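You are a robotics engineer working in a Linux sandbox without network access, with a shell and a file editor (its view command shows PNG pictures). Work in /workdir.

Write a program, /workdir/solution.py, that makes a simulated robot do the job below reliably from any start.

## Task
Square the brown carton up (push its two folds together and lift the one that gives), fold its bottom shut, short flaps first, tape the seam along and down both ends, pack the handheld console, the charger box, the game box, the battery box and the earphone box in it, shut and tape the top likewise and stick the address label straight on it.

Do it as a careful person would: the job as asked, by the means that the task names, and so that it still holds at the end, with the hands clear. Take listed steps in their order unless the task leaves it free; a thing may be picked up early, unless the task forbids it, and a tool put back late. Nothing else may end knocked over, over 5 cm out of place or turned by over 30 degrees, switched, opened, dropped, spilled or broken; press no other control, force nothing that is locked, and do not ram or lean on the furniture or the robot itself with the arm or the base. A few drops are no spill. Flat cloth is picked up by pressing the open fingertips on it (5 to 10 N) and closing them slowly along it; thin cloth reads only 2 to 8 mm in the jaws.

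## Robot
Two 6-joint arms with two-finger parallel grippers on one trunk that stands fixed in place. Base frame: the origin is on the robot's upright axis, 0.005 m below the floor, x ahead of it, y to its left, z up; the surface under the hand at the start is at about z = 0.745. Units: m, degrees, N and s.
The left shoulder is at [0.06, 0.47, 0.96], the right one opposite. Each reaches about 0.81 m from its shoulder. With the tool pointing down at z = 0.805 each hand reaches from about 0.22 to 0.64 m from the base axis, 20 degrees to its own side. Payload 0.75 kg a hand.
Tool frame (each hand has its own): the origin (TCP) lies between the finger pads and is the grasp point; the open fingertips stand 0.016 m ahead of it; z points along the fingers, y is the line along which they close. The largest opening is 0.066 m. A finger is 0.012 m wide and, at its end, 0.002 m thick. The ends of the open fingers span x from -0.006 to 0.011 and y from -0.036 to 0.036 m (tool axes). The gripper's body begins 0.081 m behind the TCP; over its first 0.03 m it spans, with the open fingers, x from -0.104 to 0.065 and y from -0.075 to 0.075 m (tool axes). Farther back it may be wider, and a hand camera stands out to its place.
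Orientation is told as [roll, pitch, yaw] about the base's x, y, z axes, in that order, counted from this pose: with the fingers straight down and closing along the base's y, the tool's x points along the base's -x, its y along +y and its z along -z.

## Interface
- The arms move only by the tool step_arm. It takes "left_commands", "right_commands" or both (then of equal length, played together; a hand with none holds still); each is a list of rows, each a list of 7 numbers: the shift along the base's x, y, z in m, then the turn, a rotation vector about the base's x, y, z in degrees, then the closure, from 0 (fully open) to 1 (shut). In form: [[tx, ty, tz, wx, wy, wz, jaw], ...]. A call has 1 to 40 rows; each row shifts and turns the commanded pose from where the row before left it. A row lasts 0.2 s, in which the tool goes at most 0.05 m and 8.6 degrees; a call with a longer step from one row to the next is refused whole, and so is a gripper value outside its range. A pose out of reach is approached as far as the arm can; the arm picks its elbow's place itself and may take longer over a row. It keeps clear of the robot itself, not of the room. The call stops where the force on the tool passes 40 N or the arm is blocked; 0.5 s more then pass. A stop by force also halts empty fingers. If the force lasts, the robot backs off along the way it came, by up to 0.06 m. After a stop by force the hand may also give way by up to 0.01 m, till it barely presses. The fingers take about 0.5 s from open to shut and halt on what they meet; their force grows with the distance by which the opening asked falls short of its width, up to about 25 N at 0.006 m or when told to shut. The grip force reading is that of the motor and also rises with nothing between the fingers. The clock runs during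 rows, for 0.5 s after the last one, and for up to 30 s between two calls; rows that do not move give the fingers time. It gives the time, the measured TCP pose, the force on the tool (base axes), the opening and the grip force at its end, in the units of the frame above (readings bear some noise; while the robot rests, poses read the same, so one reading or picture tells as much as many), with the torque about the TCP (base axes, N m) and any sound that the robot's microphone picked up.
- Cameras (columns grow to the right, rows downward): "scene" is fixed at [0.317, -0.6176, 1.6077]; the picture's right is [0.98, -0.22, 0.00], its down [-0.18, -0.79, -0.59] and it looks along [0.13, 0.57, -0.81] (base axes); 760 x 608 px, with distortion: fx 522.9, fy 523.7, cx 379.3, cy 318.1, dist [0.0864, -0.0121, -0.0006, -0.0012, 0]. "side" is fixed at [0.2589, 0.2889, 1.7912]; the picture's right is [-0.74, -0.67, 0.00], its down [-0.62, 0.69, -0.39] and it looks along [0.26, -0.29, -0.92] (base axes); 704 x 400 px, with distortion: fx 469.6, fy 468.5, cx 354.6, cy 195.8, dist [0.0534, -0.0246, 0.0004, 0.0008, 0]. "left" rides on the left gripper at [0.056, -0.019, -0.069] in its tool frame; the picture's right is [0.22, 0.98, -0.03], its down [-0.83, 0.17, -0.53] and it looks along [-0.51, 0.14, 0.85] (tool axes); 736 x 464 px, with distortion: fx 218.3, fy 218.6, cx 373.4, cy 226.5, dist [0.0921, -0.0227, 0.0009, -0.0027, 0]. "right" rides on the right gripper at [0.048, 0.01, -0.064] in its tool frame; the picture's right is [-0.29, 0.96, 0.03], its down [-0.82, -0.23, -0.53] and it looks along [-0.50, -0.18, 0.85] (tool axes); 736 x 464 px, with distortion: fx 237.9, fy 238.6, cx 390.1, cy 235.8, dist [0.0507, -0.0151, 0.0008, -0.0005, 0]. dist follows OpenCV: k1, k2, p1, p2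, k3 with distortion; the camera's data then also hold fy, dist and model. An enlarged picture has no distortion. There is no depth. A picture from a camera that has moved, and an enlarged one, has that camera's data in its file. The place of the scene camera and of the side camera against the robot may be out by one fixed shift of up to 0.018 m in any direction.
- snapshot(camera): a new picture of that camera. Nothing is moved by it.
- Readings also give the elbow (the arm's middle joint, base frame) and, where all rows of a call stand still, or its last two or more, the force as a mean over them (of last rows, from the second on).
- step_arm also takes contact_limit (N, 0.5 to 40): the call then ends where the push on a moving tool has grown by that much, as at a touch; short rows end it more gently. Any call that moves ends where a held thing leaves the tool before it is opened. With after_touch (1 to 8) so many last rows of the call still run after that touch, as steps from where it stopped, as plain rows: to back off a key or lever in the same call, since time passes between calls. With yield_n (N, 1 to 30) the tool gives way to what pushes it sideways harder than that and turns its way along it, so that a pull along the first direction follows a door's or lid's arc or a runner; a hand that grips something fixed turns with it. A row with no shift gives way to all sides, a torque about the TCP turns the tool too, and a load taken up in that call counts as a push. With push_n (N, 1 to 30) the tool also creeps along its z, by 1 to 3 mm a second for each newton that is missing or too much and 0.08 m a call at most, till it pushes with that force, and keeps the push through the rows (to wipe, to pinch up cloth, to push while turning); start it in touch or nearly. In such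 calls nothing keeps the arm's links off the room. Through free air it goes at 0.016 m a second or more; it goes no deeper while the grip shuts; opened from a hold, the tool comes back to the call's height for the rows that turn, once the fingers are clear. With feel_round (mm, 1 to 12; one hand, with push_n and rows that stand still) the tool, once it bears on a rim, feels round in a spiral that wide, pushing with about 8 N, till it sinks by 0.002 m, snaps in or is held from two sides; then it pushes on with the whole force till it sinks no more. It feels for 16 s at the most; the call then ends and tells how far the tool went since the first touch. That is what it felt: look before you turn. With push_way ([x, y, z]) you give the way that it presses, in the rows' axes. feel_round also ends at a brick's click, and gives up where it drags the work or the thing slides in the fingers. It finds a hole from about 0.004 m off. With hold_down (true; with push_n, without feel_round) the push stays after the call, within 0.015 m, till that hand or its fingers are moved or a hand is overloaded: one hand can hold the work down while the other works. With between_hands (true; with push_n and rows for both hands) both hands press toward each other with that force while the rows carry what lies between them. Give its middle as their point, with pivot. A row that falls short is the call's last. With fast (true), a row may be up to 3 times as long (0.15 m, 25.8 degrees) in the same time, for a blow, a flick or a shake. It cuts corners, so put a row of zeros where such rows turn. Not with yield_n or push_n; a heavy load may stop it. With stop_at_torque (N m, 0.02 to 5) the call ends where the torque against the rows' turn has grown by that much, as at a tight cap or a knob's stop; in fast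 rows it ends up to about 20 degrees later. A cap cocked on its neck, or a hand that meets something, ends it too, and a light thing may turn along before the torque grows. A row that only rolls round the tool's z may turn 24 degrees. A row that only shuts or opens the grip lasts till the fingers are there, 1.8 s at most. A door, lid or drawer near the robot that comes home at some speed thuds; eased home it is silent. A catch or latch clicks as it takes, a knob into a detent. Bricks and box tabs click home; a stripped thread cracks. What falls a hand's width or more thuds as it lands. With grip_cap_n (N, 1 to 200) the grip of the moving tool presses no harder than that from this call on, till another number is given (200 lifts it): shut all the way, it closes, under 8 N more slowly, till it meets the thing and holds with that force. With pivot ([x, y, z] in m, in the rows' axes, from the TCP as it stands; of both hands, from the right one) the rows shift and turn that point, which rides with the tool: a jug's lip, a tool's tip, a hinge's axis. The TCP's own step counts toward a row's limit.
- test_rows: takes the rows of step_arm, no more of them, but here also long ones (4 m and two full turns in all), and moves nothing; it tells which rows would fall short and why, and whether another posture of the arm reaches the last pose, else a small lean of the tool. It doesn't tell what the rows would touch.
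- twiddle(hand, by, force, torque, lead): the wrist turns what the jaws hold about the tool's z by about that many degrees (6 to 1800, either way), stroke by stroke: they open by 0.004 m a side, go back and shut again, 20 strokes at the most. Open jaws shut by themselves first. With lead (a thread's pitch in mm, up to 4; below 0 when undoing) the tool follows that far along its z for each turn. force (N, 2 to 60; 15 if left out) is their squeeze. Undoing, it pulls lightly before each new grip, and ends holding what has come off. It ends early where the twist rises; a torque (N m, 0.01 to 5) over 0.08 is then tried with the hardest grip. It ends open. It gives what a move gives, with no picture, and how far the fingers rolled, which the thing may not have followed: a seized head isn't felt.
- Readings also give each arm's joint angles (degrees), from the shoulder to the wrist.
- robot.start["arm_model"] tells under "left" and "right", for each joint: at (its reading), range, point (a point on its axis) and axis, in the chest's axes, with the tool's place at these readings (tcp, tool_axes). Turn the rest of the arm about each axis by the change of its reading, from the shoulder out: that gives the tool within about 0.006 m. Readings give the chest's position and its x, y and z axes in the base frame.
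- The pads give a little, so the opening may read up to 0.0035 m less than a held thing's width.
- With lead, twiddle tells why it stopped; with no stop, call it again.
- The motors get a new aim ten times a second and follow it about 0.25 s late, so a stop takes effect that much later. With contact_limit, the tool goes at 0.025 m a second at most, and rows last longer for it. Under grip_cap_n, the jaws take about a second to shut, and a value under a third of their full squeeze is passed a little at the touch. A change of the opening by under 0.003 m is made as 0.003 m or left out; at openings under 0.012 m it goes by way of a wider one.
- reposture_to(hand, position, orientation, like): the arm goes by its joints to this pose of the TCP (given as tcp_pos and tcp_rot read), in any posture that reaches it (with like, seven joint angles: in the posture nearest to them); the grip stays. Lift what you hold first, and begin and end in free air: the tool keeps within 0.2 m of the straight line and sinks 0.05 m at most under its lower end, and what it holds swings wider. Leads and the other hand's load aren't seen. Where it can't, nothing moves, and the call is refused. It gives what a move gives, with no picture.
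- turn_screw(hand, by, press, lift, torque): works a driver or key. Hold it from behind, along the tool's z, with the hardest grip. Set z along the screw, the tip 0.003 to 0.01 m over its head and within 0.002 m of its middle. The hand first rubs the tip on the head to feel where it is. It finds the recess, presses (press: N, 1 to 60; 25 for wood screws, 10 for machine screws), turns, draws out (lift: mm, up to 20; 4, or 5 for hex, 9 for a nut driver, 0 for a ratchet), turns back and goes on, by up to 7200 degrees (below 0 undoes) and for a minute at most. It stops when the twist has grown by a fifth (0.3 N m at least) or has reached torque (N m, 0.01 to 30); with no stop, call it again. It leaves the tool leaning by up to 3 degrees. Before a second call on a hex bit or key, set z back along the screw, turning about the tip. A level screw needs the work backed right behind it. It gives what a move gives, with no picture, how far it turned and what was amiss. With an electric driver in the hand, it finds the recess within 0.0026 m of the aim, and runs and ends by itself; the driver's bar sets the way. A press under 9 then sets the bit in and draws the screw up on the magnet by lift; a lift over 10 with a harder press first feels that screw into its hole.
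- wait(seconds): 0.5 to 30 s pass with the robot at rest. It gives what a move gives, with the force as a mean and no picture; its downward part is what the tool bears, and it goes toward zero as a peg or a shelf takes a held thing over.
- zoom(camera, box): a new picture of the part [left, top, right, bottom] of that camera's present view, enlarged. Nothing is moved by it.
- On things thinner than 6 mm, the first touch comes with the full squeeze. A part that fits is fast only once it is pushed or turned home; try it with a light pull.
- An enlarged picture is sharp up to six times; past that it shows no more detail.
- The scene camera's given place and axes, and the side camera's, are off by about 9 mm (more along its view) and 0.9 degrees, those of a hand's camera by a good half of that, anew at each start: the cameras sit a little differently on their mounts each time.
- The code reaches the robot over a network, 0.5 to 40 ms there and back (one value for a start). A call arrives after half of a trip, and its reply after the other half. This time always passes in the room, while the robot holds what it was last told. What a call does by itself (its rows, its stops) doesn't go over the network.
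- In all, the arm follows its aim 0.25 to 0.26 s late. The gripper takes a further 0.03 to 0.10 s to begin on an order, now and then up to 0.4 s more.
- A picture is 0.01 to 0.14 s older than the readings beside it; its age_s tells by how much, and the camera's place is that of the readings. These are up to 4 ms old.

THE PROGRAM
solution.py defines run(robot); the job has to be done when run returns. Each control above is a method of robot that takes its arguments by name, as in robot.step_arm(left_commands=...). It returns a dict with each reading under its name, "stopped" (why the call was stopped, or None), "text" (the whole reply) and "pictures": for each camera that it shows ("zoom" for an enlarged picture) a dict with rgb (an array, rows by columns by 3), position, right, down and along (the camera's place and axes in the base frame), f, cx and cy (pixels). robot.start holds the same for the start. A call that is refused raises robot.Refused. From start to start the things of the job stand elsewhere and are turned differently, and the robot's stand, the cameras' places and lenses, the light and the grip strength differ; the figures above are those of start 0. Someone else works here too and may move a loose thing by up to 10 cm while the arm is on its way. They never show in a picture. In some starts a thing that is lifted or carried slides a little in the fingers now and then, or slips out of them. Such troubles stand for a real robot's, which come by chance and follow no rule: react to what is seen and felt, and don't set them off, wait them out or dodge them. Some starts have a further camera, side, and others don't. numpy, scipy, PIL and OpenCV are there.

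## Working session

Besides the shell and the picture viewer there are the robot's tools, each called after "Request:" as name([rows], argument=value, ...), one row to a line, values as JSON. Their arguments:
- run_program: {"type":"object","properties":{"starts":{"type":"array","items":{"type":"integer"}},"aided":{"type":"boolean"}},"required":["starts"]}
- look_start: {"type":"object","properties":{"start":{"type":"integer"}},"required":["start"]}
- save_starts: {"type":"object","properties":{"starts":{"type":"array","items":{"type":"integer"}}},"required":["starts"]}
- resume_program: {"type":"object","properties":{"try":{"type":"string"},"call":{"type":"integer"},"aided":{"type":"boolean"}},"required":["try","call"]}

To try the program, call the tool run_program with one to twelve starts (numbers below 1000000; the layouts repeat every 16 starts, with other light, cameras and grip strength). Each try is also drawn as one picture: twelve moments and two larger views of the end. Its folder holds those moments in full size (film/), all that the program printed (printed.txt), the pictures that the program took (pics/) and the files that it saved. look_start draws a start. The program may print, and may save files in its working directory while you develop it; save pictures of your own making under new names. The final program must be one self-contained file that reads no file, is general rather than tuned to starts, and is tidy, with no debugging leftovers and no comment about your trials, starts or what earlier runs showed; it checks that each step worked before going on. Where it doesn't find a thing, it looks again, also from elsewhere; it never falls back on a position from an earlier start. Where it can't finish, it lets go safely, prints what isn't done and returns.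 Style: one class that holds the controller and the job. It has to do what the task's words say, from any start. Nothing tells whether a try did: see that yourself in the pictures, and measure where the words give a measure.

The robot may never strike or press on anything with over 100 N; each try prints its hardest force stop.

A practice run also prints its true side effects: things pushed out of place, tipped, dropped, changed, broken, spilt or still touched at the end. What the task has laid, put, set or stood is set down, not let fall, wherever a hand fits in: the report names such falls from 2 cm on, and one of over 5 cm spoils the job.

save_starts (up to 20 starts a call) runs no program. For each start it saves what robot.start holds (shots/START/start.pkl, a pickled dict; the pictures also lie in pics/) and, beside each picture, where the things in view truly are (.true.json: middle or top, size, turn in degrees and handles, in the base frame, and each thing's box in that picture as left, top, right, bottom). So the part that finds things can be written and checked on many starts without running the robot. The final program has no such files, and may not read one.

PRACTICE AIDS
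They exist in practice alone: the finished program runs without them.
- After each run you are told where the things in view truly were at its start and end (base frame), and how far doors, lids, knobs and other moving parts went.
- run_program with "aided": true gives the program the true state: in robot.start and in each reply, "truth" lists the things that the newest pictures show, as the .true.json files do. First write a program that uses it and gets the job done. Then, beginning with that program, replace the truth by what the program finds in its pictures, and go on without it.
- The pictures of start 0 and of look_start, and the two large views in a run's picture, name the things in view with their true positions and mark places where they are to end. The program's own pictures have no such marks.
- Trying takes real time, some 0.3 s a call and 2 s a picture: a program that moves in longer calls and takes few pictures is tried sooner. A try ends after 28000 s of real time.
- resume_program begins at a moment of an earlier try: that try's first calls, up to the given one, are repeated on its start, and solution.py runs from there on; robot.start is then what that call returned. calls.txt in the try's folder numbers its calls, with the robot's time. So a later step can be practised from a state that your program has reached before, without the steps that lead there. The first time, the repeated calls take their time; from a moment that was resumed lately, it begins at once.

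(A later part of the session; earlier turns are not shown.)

Request:
run_program(starts=[320012,5009,5011,5012,5013,5016,5021,5022], aided=true)

```text
start 320012: the program ran to its end; ended at 1129 s after 625 calls; force stops 0; side effects: none; picture: runs/127_start320012/film.png
truly, at the start (base frame, m): brown carton middle [0.41, 0.163, 0.746], turned -71.0 degrees; handheld console middle [0.452, 0.543, 0.762], turned -89.0 degrees; brown carton inside top [0.368, 0.148, 0.822], turned -71.0 degrees; charger box middle [0.362, 0.587, 0.768], turned -131.0 degrees; game box middle [0.354, 0.485, 0.76], turned 161.0 degrees; battery box middle [0.258, 0.606, 0.761], turned -165.0 degrees; earphone box middle [0.245, 0.485, 0.764], turned 23.0 degrees; address label middle [0.408, -0.341, 0.827], turned -72.0 degrees; brown carton back bottom flap middle [0.376, -0.008, 0.755], turned to 0.0 degrees (shut 90.0, open 0.0); brown carton right bottom flap middle [0.391, -0.04, 0.748], turned to -0.0 degrees (shut 90.0, open 0.0); brown carton back wall middle [0.46, 0.021, 0.755], turned to 178.0 degrees (shut 90.0, open 0.0); brown carton right wall middle [0.471, -0.012, 0.748], turned to 2.0 degrees (shut 90.0, open 0.0); brown carton front bottom flap middle [0.326, 0.133, 0.746], turned to 0.0 degrees (shut 90.0, open 0.0); brown carton left bottom flap middle [0.318, 0.168, 0.752], turned to 0.0 degrees (shut 90.0, open 0.0); brown carton left wall middle [0.399, 0.196, 0.752], turned to 2.0 degrees (shut 90.0, open 0.0); brown carton back top flap middle [0.543, 0.05, 0.755], turned to 0.0 degrees (shut 90.0, open 0.0)
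truly, at the end (base frame, m): brown carton middle [0.511, 0.036, 0.796], turned -68.0 degrees; handheld console middle [0.412, 0.07, 0.761], turned 21.0 degrees; brown carton inside top [0.44, 0.007, 0.752], turned -68.0 degrees; charger box middle [0.413, -0.012, 0.764], turned 21.0 degrees; game box middle [0.494, -0.045, 0.76], turned -160.0 degrees; earphone box middle [0.476, 0.021, 0.779], turned 22.0 degrees; address label middle [0.416, -0.004, 0.849], turned -158.0 degrees; brown carton left top flap middle [0.413, 0.075, 0.843], turned to 89.9 degrees (shut 90.0, open 0.0); brown carton left wall middle [0.399, 0.111, 0.796], turned to 89.6 degrees (shut 90.0, open 0.0); brown carton back top flap middle [0.404, -0.008, 0.847], turned to 90.2 degrees (shut 90.0, open 0.0); brown carton front top flap middle [0.476, 0.022, 0.847], turned to 90.2 degrees (shut 90.0, open 0.0); brown carton back wall middle [0.369, -0.022, 0.796], turned to 90.4 degrees (shut 90.0, open 0.0); brown carton left bottom flap middle [0.413, 0.075, 0.749], turned to 89.7 degrees (shut 90.0, open 0.0); brown carton right top flap middle [0.467, -0.062, 0.843], turned to 89.9 degrees (shut 90.0, open 0.0); brown carton back bottom flap middle [0.404, -0.008, 0.746], turned to 90.0 degrees (shut 90.0, open 0.0); brown carton front bottom flap middle [0.476, 0.022, 0.746], turned to 90.0 degrees (shut 90.0, open 0.0)
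truly, parts that move: brown carton back bottom flap turns from 90 (shut) to 0 (open) degrees: 0 at the start, -2.3 to 90.3 on the way, 90 at the end; brown carton right bottom flap turns from 90 (shut) to 0 (open) degrees: -0 at the start, -0 to 140.8 on the way, 89.7 at the end; brown carton back wall turns from 90 (shut) to 0 (open) degrees: 178 at the start, 45 to 178 on the way, 90.4 at the end; brown carton right wall turns from 90 (shut) to 0 (open) degrees: 2 at the start, 2 to 135 on the way, 89.6 at the end; brown carton front bottom flap turns from 90 (shut) to 0 (open) degrees: 0 at the start, -0.5 to 90.3 on the way, 90 at the end; brown carton left bottom flap turns from 90 (shut) to 0 (open) degrees: 0 at the start, 0 to 141 on the way, 89.7 at the end; brown carton left wall turns from 90 (shut) to 0 (open) degrees: 2 at the start, 2 to 90.5 on the way, 89.6 at the end; brown carton back top flap turns from 90 (shut) to 0 (open) degrees: 0 at the start, -105.1 to 90.3 on the way, 90.2 at the end

start 5009: the program ran to its end; ended at 1018 s after 564 calls; force stops 0; side effects: none; picture: runs/127_start5009/film.png
truly, at the start (base frame, m): handheld console middle [0.456, 0.378, 0.753], turned 21.0 degrees; brown carton inside top [0.456, 0.078, 0.813], turned -115.0 degrees; charger box middle [0.499, 0.296, 0.76], turned 163.0 degrees; game box middle [0.57, 0.385, 0.752], turned 83.0 degrees; battery box middle [0.623, 0.263, 0.753], turned 15.0 degrees; earphone box middle [0.651, 0.373, 0.756], turned 165.0 degrees; address label middle [0.408, -0.401, 0.818], turned -96.0 degrees; brown carton back bottom flap middle [0.352, -0.039, 0.746], turned to 0.0 degrees (shut 90.0, open 0.0); brown carton left bottom flap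 middle [0.434, 0.127, 0.743], turned to 0.0 degrees (shut 90.0, open 0.0); brown carton back wall middle [0.432, -0.076, 0.746], turned to 178.0 degrees (shut 90.0, open 0.0); brown carton right wall middle [0.417, -0.108, 0.739], turned to 2.0 degrees (shut 90.0, open 0.0); brown carton front bottom flap middle [0.416, 0.097, 0.737], turned to 0.0 degrees (shut 90.0, open 0.0); black job board middle [0.568, 0.354, 0.739], turned -117.0 degrees; brown carton left wall middle [0.511, 0.091, 0.743], turned to 2.0 degrees (shut 90.0, open 0.0); brown carton back top flap middle [0.513, -0.114, 0.746], turned to 0.0 degrees (shut 90.0, open 0.0); brown carton right top flap middle [0.494, -0.144, 0.739], turned to -0.0 degrees (shut 90.0, open 0.0)
truly, at the end (base frame, m): brown carton middle [0.516, 0.041, 0.787], turned -67.0 degrees; handheld console middle [0.42, 0.077, 0.752], turned 22.0 degrees; brown carton inside top [0.446, 0.011, 0.743], turned -67.0 degrees; charger box middle [0.421, -0.011, 0.756], turned -157.0 degrees; game box middle [0.502, -0.043, 0.751], turned 22.0 degrees; battery box middle [0.483, 0.027, 0.749], turned 23.0 degrees; earphone box middle [0.485, 0.026, 0.772], turned -157.0 degrees; address label middle [0.422, 0.001, 0.84], turned -157.0 degrees; brown carton left top flap middle [0.417, 0.078, 0.834], turned to 89.9 degrees (shut 90.0, open 0.0); brown carton left wall middle [0.402, 0.113, 0.787], turned to 89.2 degrees (shut 90.0, open 0.0); brown carton back top flap middle [0.411, -0.006, 0.838], turned to 90.2 degrees (shut 90.0, open 0.0); brown carton front top flap middle [0.481, 0.026, 0.838], turned to 90.2 degrees (shut 90.0, open 0.0); brown carton back wall middle [0.376, -0.021, 0.787], turned to 90.8 degrees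 (shut 90.0, open 0.0); brown carton left bottom flap middle [0.417, 0.078, 0.74], turned to 89.7 degrees (shut 90.0, open 0.0); brown carton right top flap middle [0.474, -0.058, 0.834], turned to 89.9 degrees (shut 90.0, open 0.0); brown carton back bottom flap middle [0.411, -0.006, 0.737], turned to 90.0 degrees (shut 90.0, open 0.0)
truly, parts that move: brown carton back bottom flap turns from 90 (shut) to 0 (open) degrees: 0 at the start, -1.8 to 90.3 on the way, 90 at the end; brown carton left bottom flap turns from 90 (shut) to 0 (open) degrees: 0 at the start, 0 to 141.3 on the way, 89.7 at the end; brown carton back wall turns from 90 (shut) to 0 (open) degrees: 178 at the start, 45 to 178 on the way, 90.8 at the end; brown carton right wall turns from 90 (shut) to 0 (open) degrees: 2 at the start, 2 to 135 on the way, 89.2 at the end; brown carton front bottom flap turns from 90 (shut) to 0 (open) degrees: 0 at the start, 0 to 90.3 on the way, 90 at the end; brown carton left wall turns from 90 (shut) to 0 (open) degrees: 2 at the start, 2 to 89.5 on the way, 89.2 at the end; brown carton back top flap turns from 90 (shut) to 0 (open) degrees: 0 at the start, -105.3 to 90.3 on the way, 90.2 at the end; brown carton right top flap turns from 90 (shut) to 0 (open) degrees: -0 at the start, -0 to 140.3 on the way, 89.9 at the end

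start 5011: the program ran to its end; ended at 1089 s after 618 calls; force stops 0; side effects: none; picture: runs/127_start5011/film.png
truly, at the start (base frame, m): brown carton middle [0.487, 0.044, 0.751], turned -101.0 degrees; handheld console middle [0.553, 0.242, 0.767], turned 154.0 degrees; brown carton inside top [0.444, 0.053, 0.827], turned -101.0 degrees; charger box middle [0.659, 0.319, 0.773], turned -67.0 degrees; game box middle [0.548, 0.349, 0.766], turned -35.0 degrees; battery box middle [0.68, 0.433, 0.767], turned 139.0 degrees; earphone box middle [0.575, 0.471, 0.769], turned -85.0 degrees; address label middle [0.291, -0.361, 0.832], turned -104.0 degrees; brown carton back bottom flap middle [0.371, -0.086, 0.76], turned to 0.0 degrees (shut 90.0, open 0.0); brown carton right bottom flap middle [0.368, -0.121, 0.753], turned to -0.0 degrees (shut 90.0, open 0.0); brown carton back wall middle [0.458, -0.103, 0.76], turned to 178.0 degrees (shut 90.0, open 0.0); brown carton front bottom flap middle [0.4, 0.061, 0.751], turned to 0.0 degrees (shut 90.0, open 0.0); brown carton left bottom flap middle [0.411, 0.095, 0.757], turned to 0.0 degrees (shut 90.0, open 0.0); red tape gun middle [0.376, -0.261, 0.786], turned -14.0 degrees; brown carton left wall middle [0.494, 0.078, 0.757], turned to 2.0 degrees (shut 90.0, open 0.0); brown carton back top flap middle [0.545, -0.12, 0.76], turned to 0.0 degrees (shut 90.0, open 0.0)
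truly, at the end (base frame, m): brown carton middle [0.504, 0.037, 0.801], turned -68.0 degrees; handheld console middle [0.41, 0.073, 0.766], turned -157.0 degrees; brown carton inside top [0.433, 0.008, 0.757], turned -68.0 degrees; charger box middle [0.407, -0.012, 0.769], turned 22.0 degrees; game box middle [0.491, -0.043, 0.765], turned 20.0 degrees; battery box middle [0.469, 0.021, 0.762], turned -158.0 degrees; earphone box middle [0.47, 0.023, 0.784], turned -68.0 degrees; address label middle [0.408, -0.004, 0.854], turned -157.0 degrees; brown carton left top flap middle [0.406, 0.076, 0.848], turned to 89.9 degrees (shut 90.0, open 0.0); brown carton left wall middle [0.391, 0.111, 0.801], turned to 89.4 degrees (shut 90.0, open 0.0); brown carton back top flap middle [0.398, -0.007, 0.852], turned to 90.2 degrees (shut 90.0, open 0.0); brown carton front top flap middle [0.469, 0.023, 0.852], turned to 90.2 degrees (shut 90.0, open 0.0); brown carton left bottom flap middle [0.406, 0.076, 0.754], turned to 89.7 degrees (shut 90.0, open 0.0); brown carton back wall middle [0.362, -0.022, 0.801], turned to 90.6 degrees (shut 90.0, open 0.0); brown carton right top flap middle [0.461, -0.061, 0.848], turned to 89.9 degrees (shut 90.0, open 0.0); label feeder middle [0.314, -0.369, 0.794], turned -103.0 degrees
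truly, parts that move: brown carton back bottom flap turns from 90 (shut) to 0 (open) degrees: 0 at the start, -2.5 to 90.3 on the way, 90 at the end; brown carton right bottom flap turns from 90 (shut) to 0 (open) degrees: -0 at the start, -0 to 140.5 on the way, 89.7 at the end; brown carton back wall turns from 90 (shut) to 0 (open) degrees: 178 at the start, 45 to 178 on the way, 90.6 at the end; brown carton front bottom flap turns from 90 (shut) to 0 (open) degrees: 0 at the start, 0 to 90.3 on the way, 90 at the end; brown carton left bottom flap turns from 90 (shut) to 0 (open) degrees: 0 at the start, 0 to 141.2 on the way, 89.7 at the end; brown carton left wall turns from 90 (shut) to 0 (open) degrees: 2 at the start, 2 to 89.6 on the way, 89.4 at the end; brown carton back top flap turns from 90 (shut) to 0 (open) degrees: 0 at the start, -104.4 to 90.3 on the way, 90.2 at the end; brown carton right top flap turns from 90 (shut) to 0 (open) degrees: -0 at the start, -0 to 119.8 on the way, 89.9 at the end

start 5012: the program ran to its end; ended at 945 s after 498 calls; force stops 0; side effects: none; picture: runs/127_start5012/film.png
truly, at the start (base frame, m): brown carton middle [0.49, 0.021, 0.75], turned -118.0 degrees; handheld console middle [0.514, 0.368, 0.766], turned 40.0 degrees; brown carton inside top [0.451, 0.042, 0.827], turned -118.0 degrees; charger box middle [0.584, 0.288, 0.772], turned -168.0 degrees; game box middle [0.631, 0.424, 0.765], turned -134.0 degrees; battery box middle [0.688, 0.3, 0.766], turned 154.0 degrees; earphone box middle [0.731, 0.359, 0.769], turned 10.0 degrees; address label middle [0.354, -0.453, 0.831], turned -106.0 degrees; brown carton back bottom flap middle [0.341, -0.069, 0.759],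 turned to 0.0 degrees (shut 90.0, open 0.0); brown carton right bottom flap middle [0.327, -0.101, 0.753], turned to -0.0 degrees (shut 90.0, open 0.0); brown carton back wall middle [0.419, -0.111, 0.759], turned to 178.0 degrees (shut 90.0, open 0.0); brown carton front bottom flap middle [0.412, 0.063, 0.75], turned to 0.0 degrees (shut 90.0, open 0.0); brown carton left bottom flap middle [0.432, 0.092, 0.756], turned to 0.0 degrees (shut 90.0, open 0.0); brown carton back top flap middle [0.497, -0.153, 0.759], turned to 0.0 degrees (shut 90.0, open 0.0); brown carton left wall middle [0.507, 0.052, 0.756], turned to 2.0 degrees (shut 90.0, open 0.0); brown carton front top flap middle [0.568, -0.021, 0.75], turned to 0.0 degrees (shut 90.0, open 0.0)
truly, at the end (base frame, m): brown carton middle [0.397, -0.03, 0.801], turned -37.0 degrees; handheld console middle [0.278, -0.052, 0.765], turned 55.0 degrees; brown carton inside top [0.351, -0.092, 0.756], turned -37.0 degrees; charger box middle [0.335, -0.122, 0.768], turned -127.0 degrees; game box middle [0.421, -0.11, 0.764], turned 50.0 degrees; battery box middle [0.373, -0.057, 0.761], turned -126.0 degrees; earphone box middle [0.368, -0.057, 0.783], turned 54.0 degrees; address label middle [0.354, -0.453, 0.831], turned -106.0 degrees; brown carton back top flap middle [0.288, -0.183, 0.869], turned to -62.3 degrees (shut 90.0, open 0.0); brown carton right top flap middle [0.413, -0.139, 0.86], turned to 70.3 degrees (shut 90.0, open 0.0); brown carton front top flap middle [0.4, -0.026, 0.889], turned to -8.1 degrees (shut 90.0, open 0.0); brown carton left top flap middle [0.293, -0.048, 0.851], turned to 84.7 degrees (shut 90.0, open 0.0); brown carton back wall middle [0.308, -0.156, 0.801],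 turned to 91.5 degrees (shut 90.0, open 0.0); brown carton right wall middle [0.442, -0.16, 0.801], turned to 88.5 degrees (shut 90.0, open 0.0); brown carton left wall middle [0.262, -0.026, 0.801], turned to 88.5 degrees (shut 90.0, open 0.0); brown carton back bottom flap middle [0.331, -0.125, 0.75], turned to 89.9 degrees (shut 90.0, open 0.0)
truly, parts that move: brown carton back bottom flap turns from 90 (shut) to 0 (open) degrees: 0 at the start, -2.6 to 90.3 on the way, 89.9 at the end; brown carton right bottom flap turns from 90 (shut) to 0 (open) degrees: -0 at the start, -0 to 140.4 on the way, 89.7 at the end; brown carton back wall turns from 90 (shut) to 0 (open) degrees: 178 at the start, 45 to 178 on the way, 91.5 at the end; brown carton front bottom flap turns from 90 (shut) to 0 (open) degrees: 0 at the start, -1.5 to 90.3 on the way, 89.9 at the end; brown carton left bottom flap turns from 90 (shut) to 0 (open) degrees: 0 at the start, 0 to 140.8 on the way, 89.7 at the end; brown carton back top flap turns from 90 (shut) to 0 (open) degrees: 0 at the start, -105.7 to 1.9 on the way, -62.3 at the end; brown carton left wall turns from 90 (shut) to 0 (open) degrees: 2 at the start, 2 to 89.6 on the way, 88.5 at the end; brown carton front top flap turns from 90 (shut) to 0 (open) degrees: 0 at the start, -108 to 2 on the way, -8.1 at the end

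start 5013: the program ran to its end; ended at 976 s after 533 calls; force stops 0; side effects: none; picture: runs/127_start5013/film.png
truly, at the start (base frame, m): brown carton middle [0.47, 0.054, 0.746], turned -92.0 degrees; handheld console middle [0.485, 0.475, 0.762], turned 163.0 degrees; brown carton inside top [0.425, 0.056, 0.823], turned -92.0 degrees; charger box middle [0.451, 0.376, 0.769], turned 103.0 degrees; game box middle [0.564, 0.378, 0.761], turned 110.0 degrees; battery box middle [0.482, 0.258, 0.762], turned -174.0 degrees; earphone box middle [0.586, 0.277, 0.765], turned -155.0 degrees; address label middle [0.418, -0.393, 0.828], turned -88.0 degrees; brown carton back bottom flap middle [0.377, -0.093, 0.755], turned to 0.0 degrees (shut 90.0, open 0.0); brown carton front bottom flap middle [0.381, 0.057, 0.746], turned to 0.0 degrees (shut 90.0, open 0.0); brown carton right bottom flap middle [0.379, -0.128, 0.749], turned to -0.0 degrees (shut 90.0, open 0.0); brown carton back wall middle [0.465, -0.096, 0.755], turned to 178.0 degrees (shut 90.0, open 0.0); brown carton left bottom flap middle [0.386, 0.092, 0.753], turned to 0.0 degrees (shut 90.0, open 0.0); brown carton right wall middle [0.464, -0.131, 0.749], turned to 2.0 degrees (shut 90.0, open 0.0); brown carton left wall middle [0.471, 0.089, 0.753], turned to 2.0 degrees (shut 90.0, open 0.0); brown carton back top flap middle [0.554, -0.098, 0.755], turned to 0.0 degrees (shut 90.0, open 0.0)
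truly, at the end (base frame, m): brown carton middle [0.516, 0.04, 0.797], turned -67.0 degrees; handheld console middle [0.423, 0.074, 0.762], turned -157.0 degrees; brown carton inside top [0.445, 0.011, 0.752], turned -67.0 degrees; charger box middle [0.42, -0.008, 0.764], turned -158.0 degrees; game box middle [0.503, -0.043, 0.76], turned -159.0 degrees; battery box middle [0.483, 0.026, 0.758], turned 23.0 degrees; earphone box middle [0.482, 0.027, 0.78], turned -157.0 degrees; address label middle [0.42, -0.002, 0.849], turned -157.0 degrees; brown carton left top flap middle [0.417, 0.078, 0.844], turned to 89.9 degrees (shut 90.0, open 0.0); brown carton left wall middle [0.402, 0.113, 0.797], turned to 89.2 degrees (shut 90.0, open 0.0); brown carton back top flap middle [0.41, -0.006, 0.847], turned to 90.3 degrees (shut 90.0, open 0.0); brown carton front top flap middle [0.48, 0.026, 0.847], turned to 90.2 degrees (shut 90.0, open 0.0); brown carton back wall middle [0.374, -0.021, 0.797], turned to 90.8 degrees (shut 90.0, open 0.0); brown carton left bottom flap middle [0.417, 0.078, 0.75], turned to 89.7 degrees (shut 90.0, open 0.0); brown carton right top flap middle [0.473, -0.058, 0.844], turned to 89.9 degrees (shut 90.0, open 0.0); brown carton back bottom flap middle [0.41, -0.006, 0.746], turned to 90.0 degrees (shut 90.0, open 0.0)
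truly, parts that move: brown carton back bottom flap turns from 90 (shut) to 0 (open) degrees: 0 at the start, -3 to 90.3 on the way, 90 at the end; brown carton front bottom flap turns from 90 (shut) to 0 (open) degrees: 0 at the start, -1.5 to 90.3 on the way, 90 at the end; brown carton right bottom flap turns from 90 (shut) to 0 (open) degrees: -0 at the start, -0 to 140.5 on the way, 89.7 at the end; brown carton back wall turns from 90 (shut) to 0 (open) degrees: 178 at the start, 45 to 178 on the way, 90.8 at the end; brown carton left bottom flap turns from 90 (shut) to 0 (open) degrees: 0 at the start, 0 to 142.3 on the way, 89.7 at the end; brown carton right wall turns from 90 (shut) to 0 (open) degrees: 2 at the start, 2 to 135 on the way, 89.2 at the end; brown carton left wall turns from 90 (shut) to 0 (open) degrees: 2 at the start, 2 to 89.7 on the way, 89.2 at the end; brown carton back top flap turns from 90 (shut) to 0 (open) degrees: 0 at the start, -104.5 to 90.3 on the way, 90.3 at the end

start 5016: the program ran to its end; ended at 971 s after 547 calls; force stops 0; side effects: none; picture: runs/127_start5016/film.png
truly, at the start (base frame, m): brown carton middle [0.452, 0.12, 0.748], turned -93.0 degrees; handheld console middle [0.583, 0.411, 0.764], turned -120.0 degrees; brown carton inside top [0.407, 0.122, 0.825], turned -93.0 degrees; charger box middle [0.527, 0.51, 0.771], turned -109.0 degrees; game box middle [0.475, 0.414, 0.763], turned -74.0 degrees; battery box middle [0.435, 0.529, 0.764], turned 3.0 degrees; earphone box middle [0.363, 0.417, 0.767], turned -28.0 degrees; address label middle [0.435, -0.358, 0.83], turned -85.0 degrees; brown carton back bottom flap middle [0.354, -0.025, 0.757], turned to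 0.0 degrees (shut 90.0, open 0.0); brown carton right bottom flap middle [0.356, -0.06, 0.751], turned to -0.0 degrees (shut 90.0, open 0.0); brown carton front bottom flap middle [0.363, 0.125, 0.748], turned to 0.0 degrees (shut 90.0, open 0.0); brown carton back wall middle [0.443, -0.03, 0.757], turned to 178.0 degrees (shut 90.0, open 0.0); brown carton left bottom flap middle [0.369, 0.16, 0.755], turned to 0.0 degrees (shut 90.0, open 0.0); brown carton right wall middle [0.441, -0.065, 0.751], turned to 2.0 degrees (shut 90.0, open 0.0); brown carton left wall middle [0.454, 0.155, 0.755], turned to 2.0 degrees (shut 90.0, open 0.0); brown carton back top flap middle [0.531, -0.035, 0.757], turned to 0.0 degrees (shut 90.0, open 0.0)
truly, at the end (base frame, m): brown carton middle [0.516, 0.04, 0.799], turned -67.0 degrees; handheld console middle [0.421, 0.072, 0.764], turned -158.0 degrees; brown carton inside top [0.445, 0.01, 0.754], turned -67.0 degrees; charger box middle [0.417, -0.01, 0.767], turned -158.0 degrees; game box middle [0.505, -0.042, 0.763], turned 20.0 degrees; battery box middle [0.48, 0.024, 0.76], turned 23.0 degrees; earphone box middle [0.482, 0.026, 0.783], turned 23.0 degrees; address label middle [0.423, -0.004, 0.851], turned -156.0 degrees; brown carton left top flap middle [0.417, 0.077, 0.846], turned to 90.0 degrees (shut 90.0, open 0.0); brown carton back top flap middle [0.411, -0.007, 0.849], turned to 90.3 degrees (shut 90.0, open 0.0); brown carton left wall middle [0.402, 0.112, 0.799], turned to 89.1 degrees (shut 90.0, open 0.0); brown carton front top flap middle [0.481, 0.025, 0.849], turned to 90.2 degrees (shut 90.0, open 0.0); brown carton back wall middle [0.375, -0.022, 0.799], turned to 90.9 degrees (shut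 90.0, open 0.0); brown carton left bottom flap middle [0.417, 0.077, 0.752], turned to 89.7 degrees (shut 90.0, open 0.0); brown carton right top flap middle [0.474, -0.059, 0.846], turned to 90.0 degrees (shut 90.0, open 0.0); brown carton back bottom flap middle [0.411, -0.007, 0.748], turned to 90.0 degrees (shut 90.0, open 0.0)
truly, parts that move: brown carton back bottom flap turns from 90 (shut) to 0 (open) degrees: 0 at the start, -2.1 to 90.3 on the way, 90 at the end; brown carton right bottom flap turns from 90 (shut) to 0 (open) degrees: -0 at the start, -0 to 140.9 on the way, 89.7 at the end; brown carton front bottom flap turns from 90 (shut) to 0 (open) degrees: 0 at the start, -0.4 to 90.3 on the way, 90 at the end; brown carton back wall turns from 90 (shut) to 0 (open) degrees: 178 at the start, 45 to 178 on the way, 90.9 at the end; brown carton left bottom flap turns from 90 (shut) to 0 (open) degrees: 0 at the start, 0 to 141.2 on the way, 89.7 at the end; brown carton right wall turns from 90 (shut) to 0 (open) degrees: 2 at the start, 2 to 135 on the way, 89.1 at the end; brown carton left wall turns from 90 (shut) to 0 (open) degrees: 2 at the start, 2 to 89.6 on the way, 89.1 at the end; brown carton back top flap turns from 90 (shut) to 0 (open) degrees: 0 at the start, -103.3 to 90.3 on the way, 90.3 at the end

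start 5021: the program ran to its end; ended at 1002 s after 555 calls; force stops 0; side effects: none; picture: runs/127_start5021/film.png
truly, at the start (base frame, m): brown carton middle [0.473, 0.128, 0.744], turned -93.0 degrees; handheld console middle [0.734, 0.376, 0.761], turned 48.0 degrees; brown carton inside top [0.428, 0.131, 0.821], turned -93.0 degrees; charger box middle [0.692, 0.458, 0.768], turned -12.0 degrees; game box middle [0.622, 0.372, 0.76], turned -76.0 degrees; battery box middle [0.576, 0.541, 0.761], turned -99.0 degrees; earphone box middle [0.549, 0.428, 0.764], turned -52.0 degrees; address label middle [0.422, -0.364, 0.826], turned -88.0 degrees; brown carton back bottom flap middle [0.376, -0.017, 0.754], turned to 0.0 degrees (shut 90.0, open 0.0); brown carton back wall middle [0.465, -0.021, 0.754], turned to 178.0 degrees (shut 90.0, open 0.0); brown carton front bottom flap middle [0.384, 0.133, 0.744], turned to 0.0 degrees (shut 90.0, open 0.0); brown carton left bottom flap middle [0.39, 0.168, 0.751], turned to 0.0 degrees (shut 90.0, open 0.0); brown carton back top flap middle [0.554, -0.026, 0.754], turned to 0.0 degrees (shut 90.0, open 0.0); brown carton left wall middle [0.474, 0.163, 0.751], turned to 2.0 degrees (shut 90.0, open 0.0); red tape gun middle [0.477, -0.244, 0.78], turned 2.0 degrees; brown carton front top flap middle [0.561, 0.124, 0.744], turned to 0.0 degrees (shut 90.0, open 0.0)
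truly, at the end (base frame, m): brown carton middle [0.519, 0.04, 0.795], turned -67.0 degrees; handheld console middle [0.421, 0.071, 0.76], turned 21.0 degrees; brown carton inside top [0.449, 0.01, 0.75], turned -67.0 degrees; charger box middle [0.422, -0.011, 0.763], turned 22.0 degrees; game box middle [0.504, -0.044, 0.759], turned 19.0 degrees; battery box middle [0.486, 0.026, 0.756], turned 21.0 degrees; earphone box middle [0.485, 0.024, 0.78], turned -67.0 degrees; address label middle [0.424, 0.0, 0.848], turned -157.0 degrees; brown carton left top flap middle [0.422, 0.077, 0.842], turned to 89.9 degrees (shut 90.0, open 0.0); brown carton left wall middle [0.406, 0.111, 0.795], turned to 88.1 degrees (shut 90.0, open 0.0); brown carton back top flap middle [0.415, -0.009, 0.846], turned to 90.2 degrees (shut 90.0, open 0.0); brown carton front top flap middle [0.484, 0.025, 0.846], turned to 90.2 degrees (shut 90.0, open 0.0); brown carton left bottom flap middle [0.422, 0.077, 0.748], turned to 89.7 degrees (shut 90.0, open 0.0); brown carton back wall middle [0.379, -0.024, 0.795], turned to 91.9 degrees (shut 90.0, open 0.0); brown carton right top flap middle [0.477, -0.06, 0.842], turned to 89.9 degrees (shut 90.0, open 0.0); brown carton back bottom flap middle [0.415, -0.009, 0.744], turned to 90.0 degrees (shut 90.0, open 0.0)
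truly, parts that move: brown carton back bottom flap turns from 90 (shut) to 0 (open) degrees: 0 at the start, -2.7 to 90.3 on the way, 90 at the end; brown carton back wall turns from 90 (shut) to 0 (open) degrees: 178 at the start, 45 to 178 on the way, 91.9 at the end; brown carton front bottom flap turns from 90 (shut) to 0 (open) degrees: 0 at the start, 0 to 90.3 on the way, 90 at the end; brown carton left bottom flap turns from 90 (shut) to 0 (open) degrees: 0 at the start, 0 to 141.3 on the way, 89.7 at the end; brown carton back top flap turns from 90 (shut) to 0 (open) degrees: 0 at the start, -106.8 to 90.3 on the way, 90.2 at the end; brown carton left wall turns from 90 (shut) to 0 (open) degrees: 2 at the start, 2 to 90.1 on the way, 88.1 at the end; brown carton front top flap turns from 90 (shut) to 0 (open) degrees: 0 at the start, -107.9 to 90.3 on the way, 90.2 at the end; brown carton left top flap turns from 90 (shut) to 0 (open) degrees: 0 at the start, 0 to 124.4 on the way, 89.9 at the end

start 5022: the program ran to its end; ended at 1022 s after 571 calls; force stops 0; side effects: none; picture: runs/127_start5022/film.png
truly, at the start (base frame, m): brown carton middle [0.462, 0.116, 0.737], turned -96.0 degrees; handheld console middle [0.514, 0.419, 0.753], turned -110.0 degrees; brown carton inside top [0.418, 0.121, 0.814], turned -96.0 degrees; charger box middle [0.588, 0.404, 0.762], turned 67.0 degrees; game box middle [0.607, 0.512, 0.753], turned 5.0 degrees; battery box middle [0.705, 0.376, 0.754], turned 57.0 degrees; earphone box middle [0.705, 0.504, 0.758], turned 64.0 degrees; address label middle [0.341, -0.365, 0.819], turned -101.0 degrees; brown carton back bottom flap middle [0.358, -0.023, 0.746], turned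 to 0.0 degrees (shut 90.0, open 0.0); brown carton left bottom flap middle [0.382, 0.16, 0.744], turned to 0.0 degrees (shut 90.0, open 0.0); brown carton right bottom flap middle [0.358, -0.059, 0.74], turned to -0.0 degrees (shut 90.0, open 0.0); brown carton left wall middle [0.466, 0.151, 0.744], turned to 2.0 degrees (shut 90.0, open 0.0); brown carton back wall middle [0.446, -0.033, 0.746], turned to 178.0 degrees (shut 90.0, open 0.0); brown carton front bottom flap middle [0.374, 0.126, 0.737], turned to 0.0 degrees (shut 90.0, open 0.0); brown carton right wall middle [0.442, -0.068, 0.74], turned to 2.0 degrees (shut 90.0, open 0.0); black job board middle [0.619, 0.452, 0.739], turned -95.0 degrees
truly, at the end (base frame, m): brown carton middle [0.509, 0.043, 0.788], turned -66.0 degrees; handheld console middle [0.409, 0.075, 0.753], turned -157.0 degrees; brown carton inside top [0.438, 0.012, 0.743], turned -66.0 degrees; charger box middle [0.409, -0.008, 0.757], turned 24.0 degrees; game box middle [0.492, -0.041, 0.752], turned 22.0 degrees; battery box middle [0.476, 0.027, 0.75], turned 23.0 degrees; earphone box middle [0.474, 0.027, 0.775], turned -156.0 degrees; address label middle [0.414, 0.002, 0.84], turned -155.0 degrees; brown carton left top flap middle [0.41, 0.078, 0.835], turned to 89.9 degrees (shut 90.0, open 0.0); brown carton left wall middle [0.394, 0.113, 0.788], turned to 89.0 degrees (shut 90.0, open 0.0); brown carton back top flap middle [0.404, -0.006, 0.838], turned to 90.2 degrees (shut 90.0, open 0.0); brown carton front top flap middle [0.474, 0.027, 0.838], turned to 90.2 degrees (shut 90.0, open 0.0); brown carton back wall middle [0.369, -0.021, 0.788], turned to 91.0 degrees (shut 90.0, open 0.0); brown carton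 left bottom flap middle [0.41, 0.078, 0.741], turned to 89.7 degrees (shut 90.0, open 0.0); brown carton right top flap middle [0.468, -0.057, 0.835], turned to 89.9 degrees (shut 90.0, open 0.0); brown carton back bottom flap middle [0.404, -0.006, 0.737], turned to 90.0 degrees (shut 90.0, open 0.0)
truly, parts that move: brown carton back bottom flap turns from 90 (shut) to 0 (open) degrees: 0 at the start, -2.9 to 90.3 on the way, 90 at the end; brown carton left bottom flap turns from 90 (shut) to 0 (open) degrees: 0 at the start, 0 to 141.6 on the way, 89.7 at the end; brown carton right bottom flap turns from 90 (shut) to 0 (open) degrees: -0 at the start, -0 to 140.4 on the way, 89.7 at the end; brown carton left wall turns from 90 (shut) to 0 (open) degrees: 2 at the start, 2 to 90.8 on the way, 89 at the end; brown carton back wall turns from 90 (shut) to 0 (open) degrees: 178 at the start, 45 to 178 on the way, 91 at the end; brown carton front bottom flap turns from 90 (shut) to 0 (open) degrees: 0 at the start, 0 to 90.3 on the way, 90 at the end; brown carton right wall turns from 90 (shut) to 0 (open) degrees: 2 at the start, 2 to 135 on the way, 89 at the end; brown carton left top flap turns from 90 (shut) to 0 (open) degrees: 0 at the start, 0 to 106.2 on the way, 89.9 at the end
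```

```bash
cd /workdir && for d in runs/127_*; do echo "#### $d $(head -1 $d/log.txt)"; grep -E "overhang|MISHAP|inside" $d/log.txt | cut -c1-150 | tr '\n' ';' | sed 's/  */ /g'; echo; sed -n '/== short2/,/== tape2/p' $d/log.txt | grep -E "==|carton|MISHAP|Error" | cut -c1-130; done
```

```text
#### runs/127_start320012 limit (1, 11)
 overhang handheld console [0.46, 0.5] 0.0; inside han[-65, -1, 19]/0; MISHAP 289 the arms were stopped: stopped in row 5 (left hand): the held thing left the tool; the commanded pose is now the measured one; inside; overhang charger box [0.62, 0.63] 0.0; inside cha[11, -32, 22]/0; overhang game box [0.54, 0.54] 0.0; inside gam[73, 30, 18]/0; overhang battery box [0.5, 0.5] 0.0; inside bat[3, 39, 15]/0; inside; inside; overhang earphone box [0.53, 0.53] 0.0; inside ear[5, 39, 37]/0; MISHAP 473 the arms were stopped: left hand out of reach, approached as far as the arm can: row 29 (row 29: the arm would meet the robot's body; sho;
== short2 call 440 t 723 cpu 66
  carton [430, 52, -93, 0, 86, 72, -61, -60] err [1, 3, 1, 0, 1, 1, 0, 2] [0.29, 0.26, 0.27, 0.27, 0.28, 0.29, 0.27, 0.28, 0.28, 0
== slide3 call 452 t 761 cpu 69
  carton [360, -3, -33, 0, 85, 72, -60, -61] err [1, 4, 1, 0, 1, 1, 2, 1] [0.34] #83
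== long2 call 460 t 782 cpu 70
  carton [350, -4, -28, 1, 86, 90, 47, -60] err [1, 4, 0, 1, -1, 4, 1, 2] [0.31, 0.25, 0.26, 0.26, 0.26, 0.26, 0.31, 0.38, 0.33, 0
  MISHAP 473 the arms were stopped: left hand out of reach, approached as far as the arm can: row 29 (row 29: the arm would meet t
  carton [350, -4, -27, 1, 88, 86, 47, -61] err [1, 4, 0, 1, 2, 0, 1, 1] [0.37] #85
  carton [357, -2, -32, 1, 89, 87, 48, -61] err [0, 4, 0, 1, 2, 0, 2, 1] [0.36] #86
  carton [357, -3, -32, 1, 90, 90, 48, 45] err [0, 3, 0, 1, 3, 3, 1, 1] [0.43, 0.36, 0.36, 0.37, 0.37, 0.37, 0.44, 0.35, 0.35, 0.3
== tape2 call 508 t 902 cpu 78
#### runs/127_start5009 limit (0, 9)
 overhang handheld console [0.46, 0.46] 0.0; inside han[-74, 3, 16]/0; overhang charger box [0.65, 0.66] 0.0; inside cha[8, -28, 20]/0; overhang game box [0.56, 0.56] 0.0; inside gam[69, 33, 15]/0; inside; overhang battery box [0.55, 0.54] 0.0; inside bat[-2, 42, 13]/0; inside; overhang earphone box [0.55, 0.55] 0.0; inside ear[-1, 44, 36]/0;
== short2 call 415 t 695 cpu 74
  carton [434, 52, -94, 0, 65, 86, -65, -64] err [-1, -1, 0, -1, 1, 2, -1, -1] [0.24, 0.22, 0.23, 0.23, 0.25, 0.23, 0.22, 0.23, 0.
== slide3 call 427 t 732 cpu 78
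  carton [399, -56, -40, 1, 66, 87, -58, -64] err [-3, 1, 0, 0, 2, 3, 5, -1] [0.31] #77
== long2 call 435 t 753 cpu 79
  carton [398, -58, -40, 2, 87, 90, 49, 45] err [-4, 0, -1, 1, -1, 3, 4, 0] [0.3, 0.25, 0.26, 0.27, 0.27, 0.28, 0.31, 0.25, 0.26, 
== tape2 call 447 t 789 cpu 82
#### runs/127_start5011 limit (1, 11)
 overhang handheld console [0.51, 0.5] 0.0; inside han[-68, -5, 19]/0; overhang game box [0.5, 0.5] 0.0; inside gam[70, 26, 18]/0; inside; overhang charger box [0.55, 0.55] 0.0; inside cha[10, -39, 22]/0; inside; overhang battery box [0.51, 0.52] 0.0; inside bat[2, 30, 15]/0; overhang earphone box [0.48, 0.48] 0.0; inside ear[1, 32, 37]/0;
== short2 call 445 t 725 cpu 69
  carton [425, 51, -93, 1, 87, 73, -63, -59] err [7, 1, -1, 0, 2, 2, 0, 3] [0.29, 0.27, 0.27, 0.27, 0.27, 0.3, 0.25, 0.26, 0.27, 0
== slide3 call 457 t 763 cpu 72
  carton [401, -53, -40, 0, 81, 73, -62, -59] err [8, 1, 0, -1, -4, 2, 1, 2] [0.33] #81
== long2 call 465 t 784 cpu 73
  carton [388, -56, -34, 1, 90, 90, 47, 47] err [7, 2, 0, 0, 3, 3, 1, 1] [0.32, 0.25, 0.27, 0.27, 0.27, 0.28, 0.32, 0.26, 0.27, 0.
== tape2 call 477 t 819 cpu 76
#### runs/127_start5012 limit (1, 9)
 overhang handheld console [0.43, 0.45] 0.0; inside han[-68, 0, 20]/0; overhang charger box [0.62, 0.62] 0.0; inside cha[8, -36, 23]/0; overhang game box [0.53, 0.53] 0.0; inside gam[70, 23, 19]/0; inside; overhang battery box [0.49, 0.47] 0.0; inside bat[1, 34, 16]/0; inside; overhang earphone box [0.56, 0.54] 0.0; inside ear[-1, 32, 38]/0;
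== short2 call 406 t 677 cpu 64
  carton [429, 53, -94, 1, 84, 62, -64, -62] err [6, 1, 0, 0, 0, 1, 0, 1] [0.28, 0.24, 0.25, 0.25, 0.25, 0.27, 0.26, 0.27, 0.28, 0
== slide3 call 418 t 714 cpu 68
  carton [399, -54, -40, 1, 83, 62, -61, -61] err [5, 1, 0, 0, -1, 1, 2, 2] [0.34] #76
== long2 call 426 t 736 cpu 69
  carton [363, -87, -19, 1, 81, 70, -5, -61] err [5, 1, 0, 0, -4, 2, 1, 1] [0.21, 0.23, 0.22, 0.27, 0.28, 0.23, 0.24, 0.34, 0.3, 0
  carton [397, -56, -41, 2, 85, 70, -6, -61] err [5, 2, 0, 0, 0, 2, -1, 1] [0.36] #78
  carton [358, -89, -18, 1, 82, 72, -4, -61] err [5, 2, 0, 0, -3, 2, 0, 1] [0.22, 0.22, 0.22, 0.27, 0.27, 0.24, 0.24, 0.35, 0.3, 0
  carton [397, -57, -41, 2, 84, 71, -5, -61] err [5, 1, 0, 0, -1, 1, -1, 2] [0.35] #80
  carton [357, -92, -38, 2, 86, 72, -12, -60] err [5, 1, 0, 0, 1, 2, -1, 2] [0.22, 0.26, 0.24, 0.28, 0.27, 0.24, 0.24, 0.36, 0.32,
  carton [399, -56, -39, 2, 85, 72, -11, -61] err [5, 2, 0, 0, 0, 2, -1, 1] [0.34] #82
  carton [357, -91, -37, 2, 86, 72, -7, -61] err [5, 2, 0, 1, 1, 2, 1, 1] [0.22, 0.25, 0.24, 0.29, 0.29, 0.26, 0.26, 0.35, 0.31, 0
RuntimeError: a long flap stays up
#### runs/127_start5013 limit (1, 9)
 overhang handheld console [0.49, 0.49] 0.0; inside han[-67, 2, 19]/0; overhang charger box [0.61, 0.62] 0.0; inside cha[7, -31, 22]/0; overhang game box [0.57, 0.57] 0.0; inside gam[69, 32, 17]/0; overhang battery box [0.46, 0.47] 0.0; inside bat[-2, 40, 15]/0; overhang earphone box [0.46, 0.46] 0.0; inside ear[-4, 41, 37]/0;
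== short2 call 376 t 638 cpu 64
  carton [435, 57, -92, 1, 87, 62, -63, -60] err [0, -2, -1, 0, 2, 2, 1, 2] [0.29, 0.25, 0.26, 0.26, 0.26, 0.3, 0.28, 0.29, 0.3, 0
== slide3 call 388 t 675 cpu 68
  carton [401, -56, -39, 1, 87, 61, -62, -60] err [0, -2, 0, 0, 2, 0, 2, 1] [0.36] #66
== long2 call 396 t 696 cpu 69
  carton [389, -56, -33, 1, 89, 90, 47, 47] err [-1, -1, 0, 0, 1, 3, 0, 1] [0.36, 0.3, 0.31, 0.31, 0.32, 0.31, 0.37, 0.3, 0.31, 0.
== tape2 call 408 t 731 cpu 73
#### runs/127_start5016 limit (0, 10)
 overhang handheld console [0.48, 0.48] 0.0; inside han[-69, 1, 16]/0; overhang charger box [0.63, 0.63] 0.0; inside cha[7, -36, 19]/0; overhang game box [0.55, 0.55] 0.0; inside gam[67, 34, 15]/0; MISHAP 328 the battery box is no longer where it was; inside; overhang battery box [0.48, 0.49] 0.0; inside bat[-1, 36, 12]/0; overhang earphone box [0.52, 0.52] 0.0; inside ear[-2, 38, 35]/0;
== short2 call 398 t 649 cpu 62
  carton [432, 55, -93, 2, 69, 85, -65, -60] err [1, -2, -1, 1, 1, 0, -1, 1] [0.27, 0.25, 0.26, 0.27, 0.29, 0.29, 0.27, 0.27, 0.27
== slide3 call 410 t 687 cpu 66
  carton [368, -33, -34, 1, 70, 88, -62, -60] err [1, 0, -1, 0, 3, 3, 2, 1] [0.29] #72
== long2 call 418 t 709 cpu 67
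  carton [367, -34, -34, 1, 88, 89, 46, 50] err [1, -1, 0, 1, 0, 2, 1, 2] [0.32, 0.27, 0.28, 0.27, 0.28, 0.28, 0.32, 0.27, 0.27, 0
== tape2 call 430 t 745 cpu 70
#### runs/127_start5021 limit (0, 11)
 overhang game box [0.54, 0.55] 0.0; inside gam[69, 36, 19]/0; inside; overhang handheld console [0.47, 0.47] 0.0; inside han[-69, 2, 20]/0; inside; overhang charger box [0.6, 0.61] 0.0; inside cha[7, -28, 24]/0; overhang battery box [0.52, 0.52] 0.0; inside bat[-3, 46, 16]/0; overhang earphone box [0.49, 0.5] 0.0; inside ear[-1, 44, 40]/0;
== short2 call 406 t 677 cpu 67
  carton [429, 57, -96, 3, 76, 85, -64, -61] err [-5, -1, -1, 1, 1, 0, 0, 2] [0.27, 0.24, 0.25, 0.25, 0.26, 0.27, 0.23, 0.25, 0.23
== slide3 call 418 t 715 cpu 71
  carton [377, -38, -35, 2, 75, 88, -62, -62] err [-5, 0, 0, 0, 1, 3, 1, 2] [0.37] #76
== long2 call 426 t 737 cpu 71
  carton [377, -38, -35, 2, 87, 90, 47, 44] err [-6, 0, 0, 0, -1, 2, 1, 1] [0.41, 0.34, 0.35, 0.36, 0.36, 0.38, 0.41, 0.35, 0.36, 
== tape2 call 438 t 773 cpu 75
#### runs/127_start5022 limit (0, 9)
 overhang handheld console [0.49, 0.48] 0.0; inside han[-71, -4, 17]/0; overhang charger box [0.66, 0.66] 0.0; inside cha[6, -38, 21]/0; overhang game box [0.61, 0.61] 0.0; inside gam[69, 24, 17]/0; inside; overhang battery box [0.5, 0.51] 0.0; inside bat[0, 38, 14]/0; inside; overhang earphone box [0.52, 0.51] 0.0; inside ear[-1, 36, 39]/0;
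== short2 call 422 t 700 cpu 67
  carton [428, 52, -93, 1, 64, 85, -60, -61] err [4, 0, 0, 0, 1, 0, 0, 1] [0.27, 0.25, 0.25, 0.26, 0.27, 0.26, 0.24, 0.26, 0.26, 0
== slide3 call 434 t 737 cpu 71
  carton [391, -49, -38, 1, 64, 87, -62, -60] err [2, 0, 0, -1, 1, 2, 1, 1] [0.35] #78
== long2 call 442 t 758 cpu 71
  carton [391, -50, -38, 1, 87, 89, 47, 48] err [3, 1, 0, 0, 0, 2, 1, 1] [0.41, 0.35, 0.35, 0.34, 0.36, 0.37, 0.4, 0.33, 0.33, 0.3
== tape2 call 454 t 794 cpu 75
```

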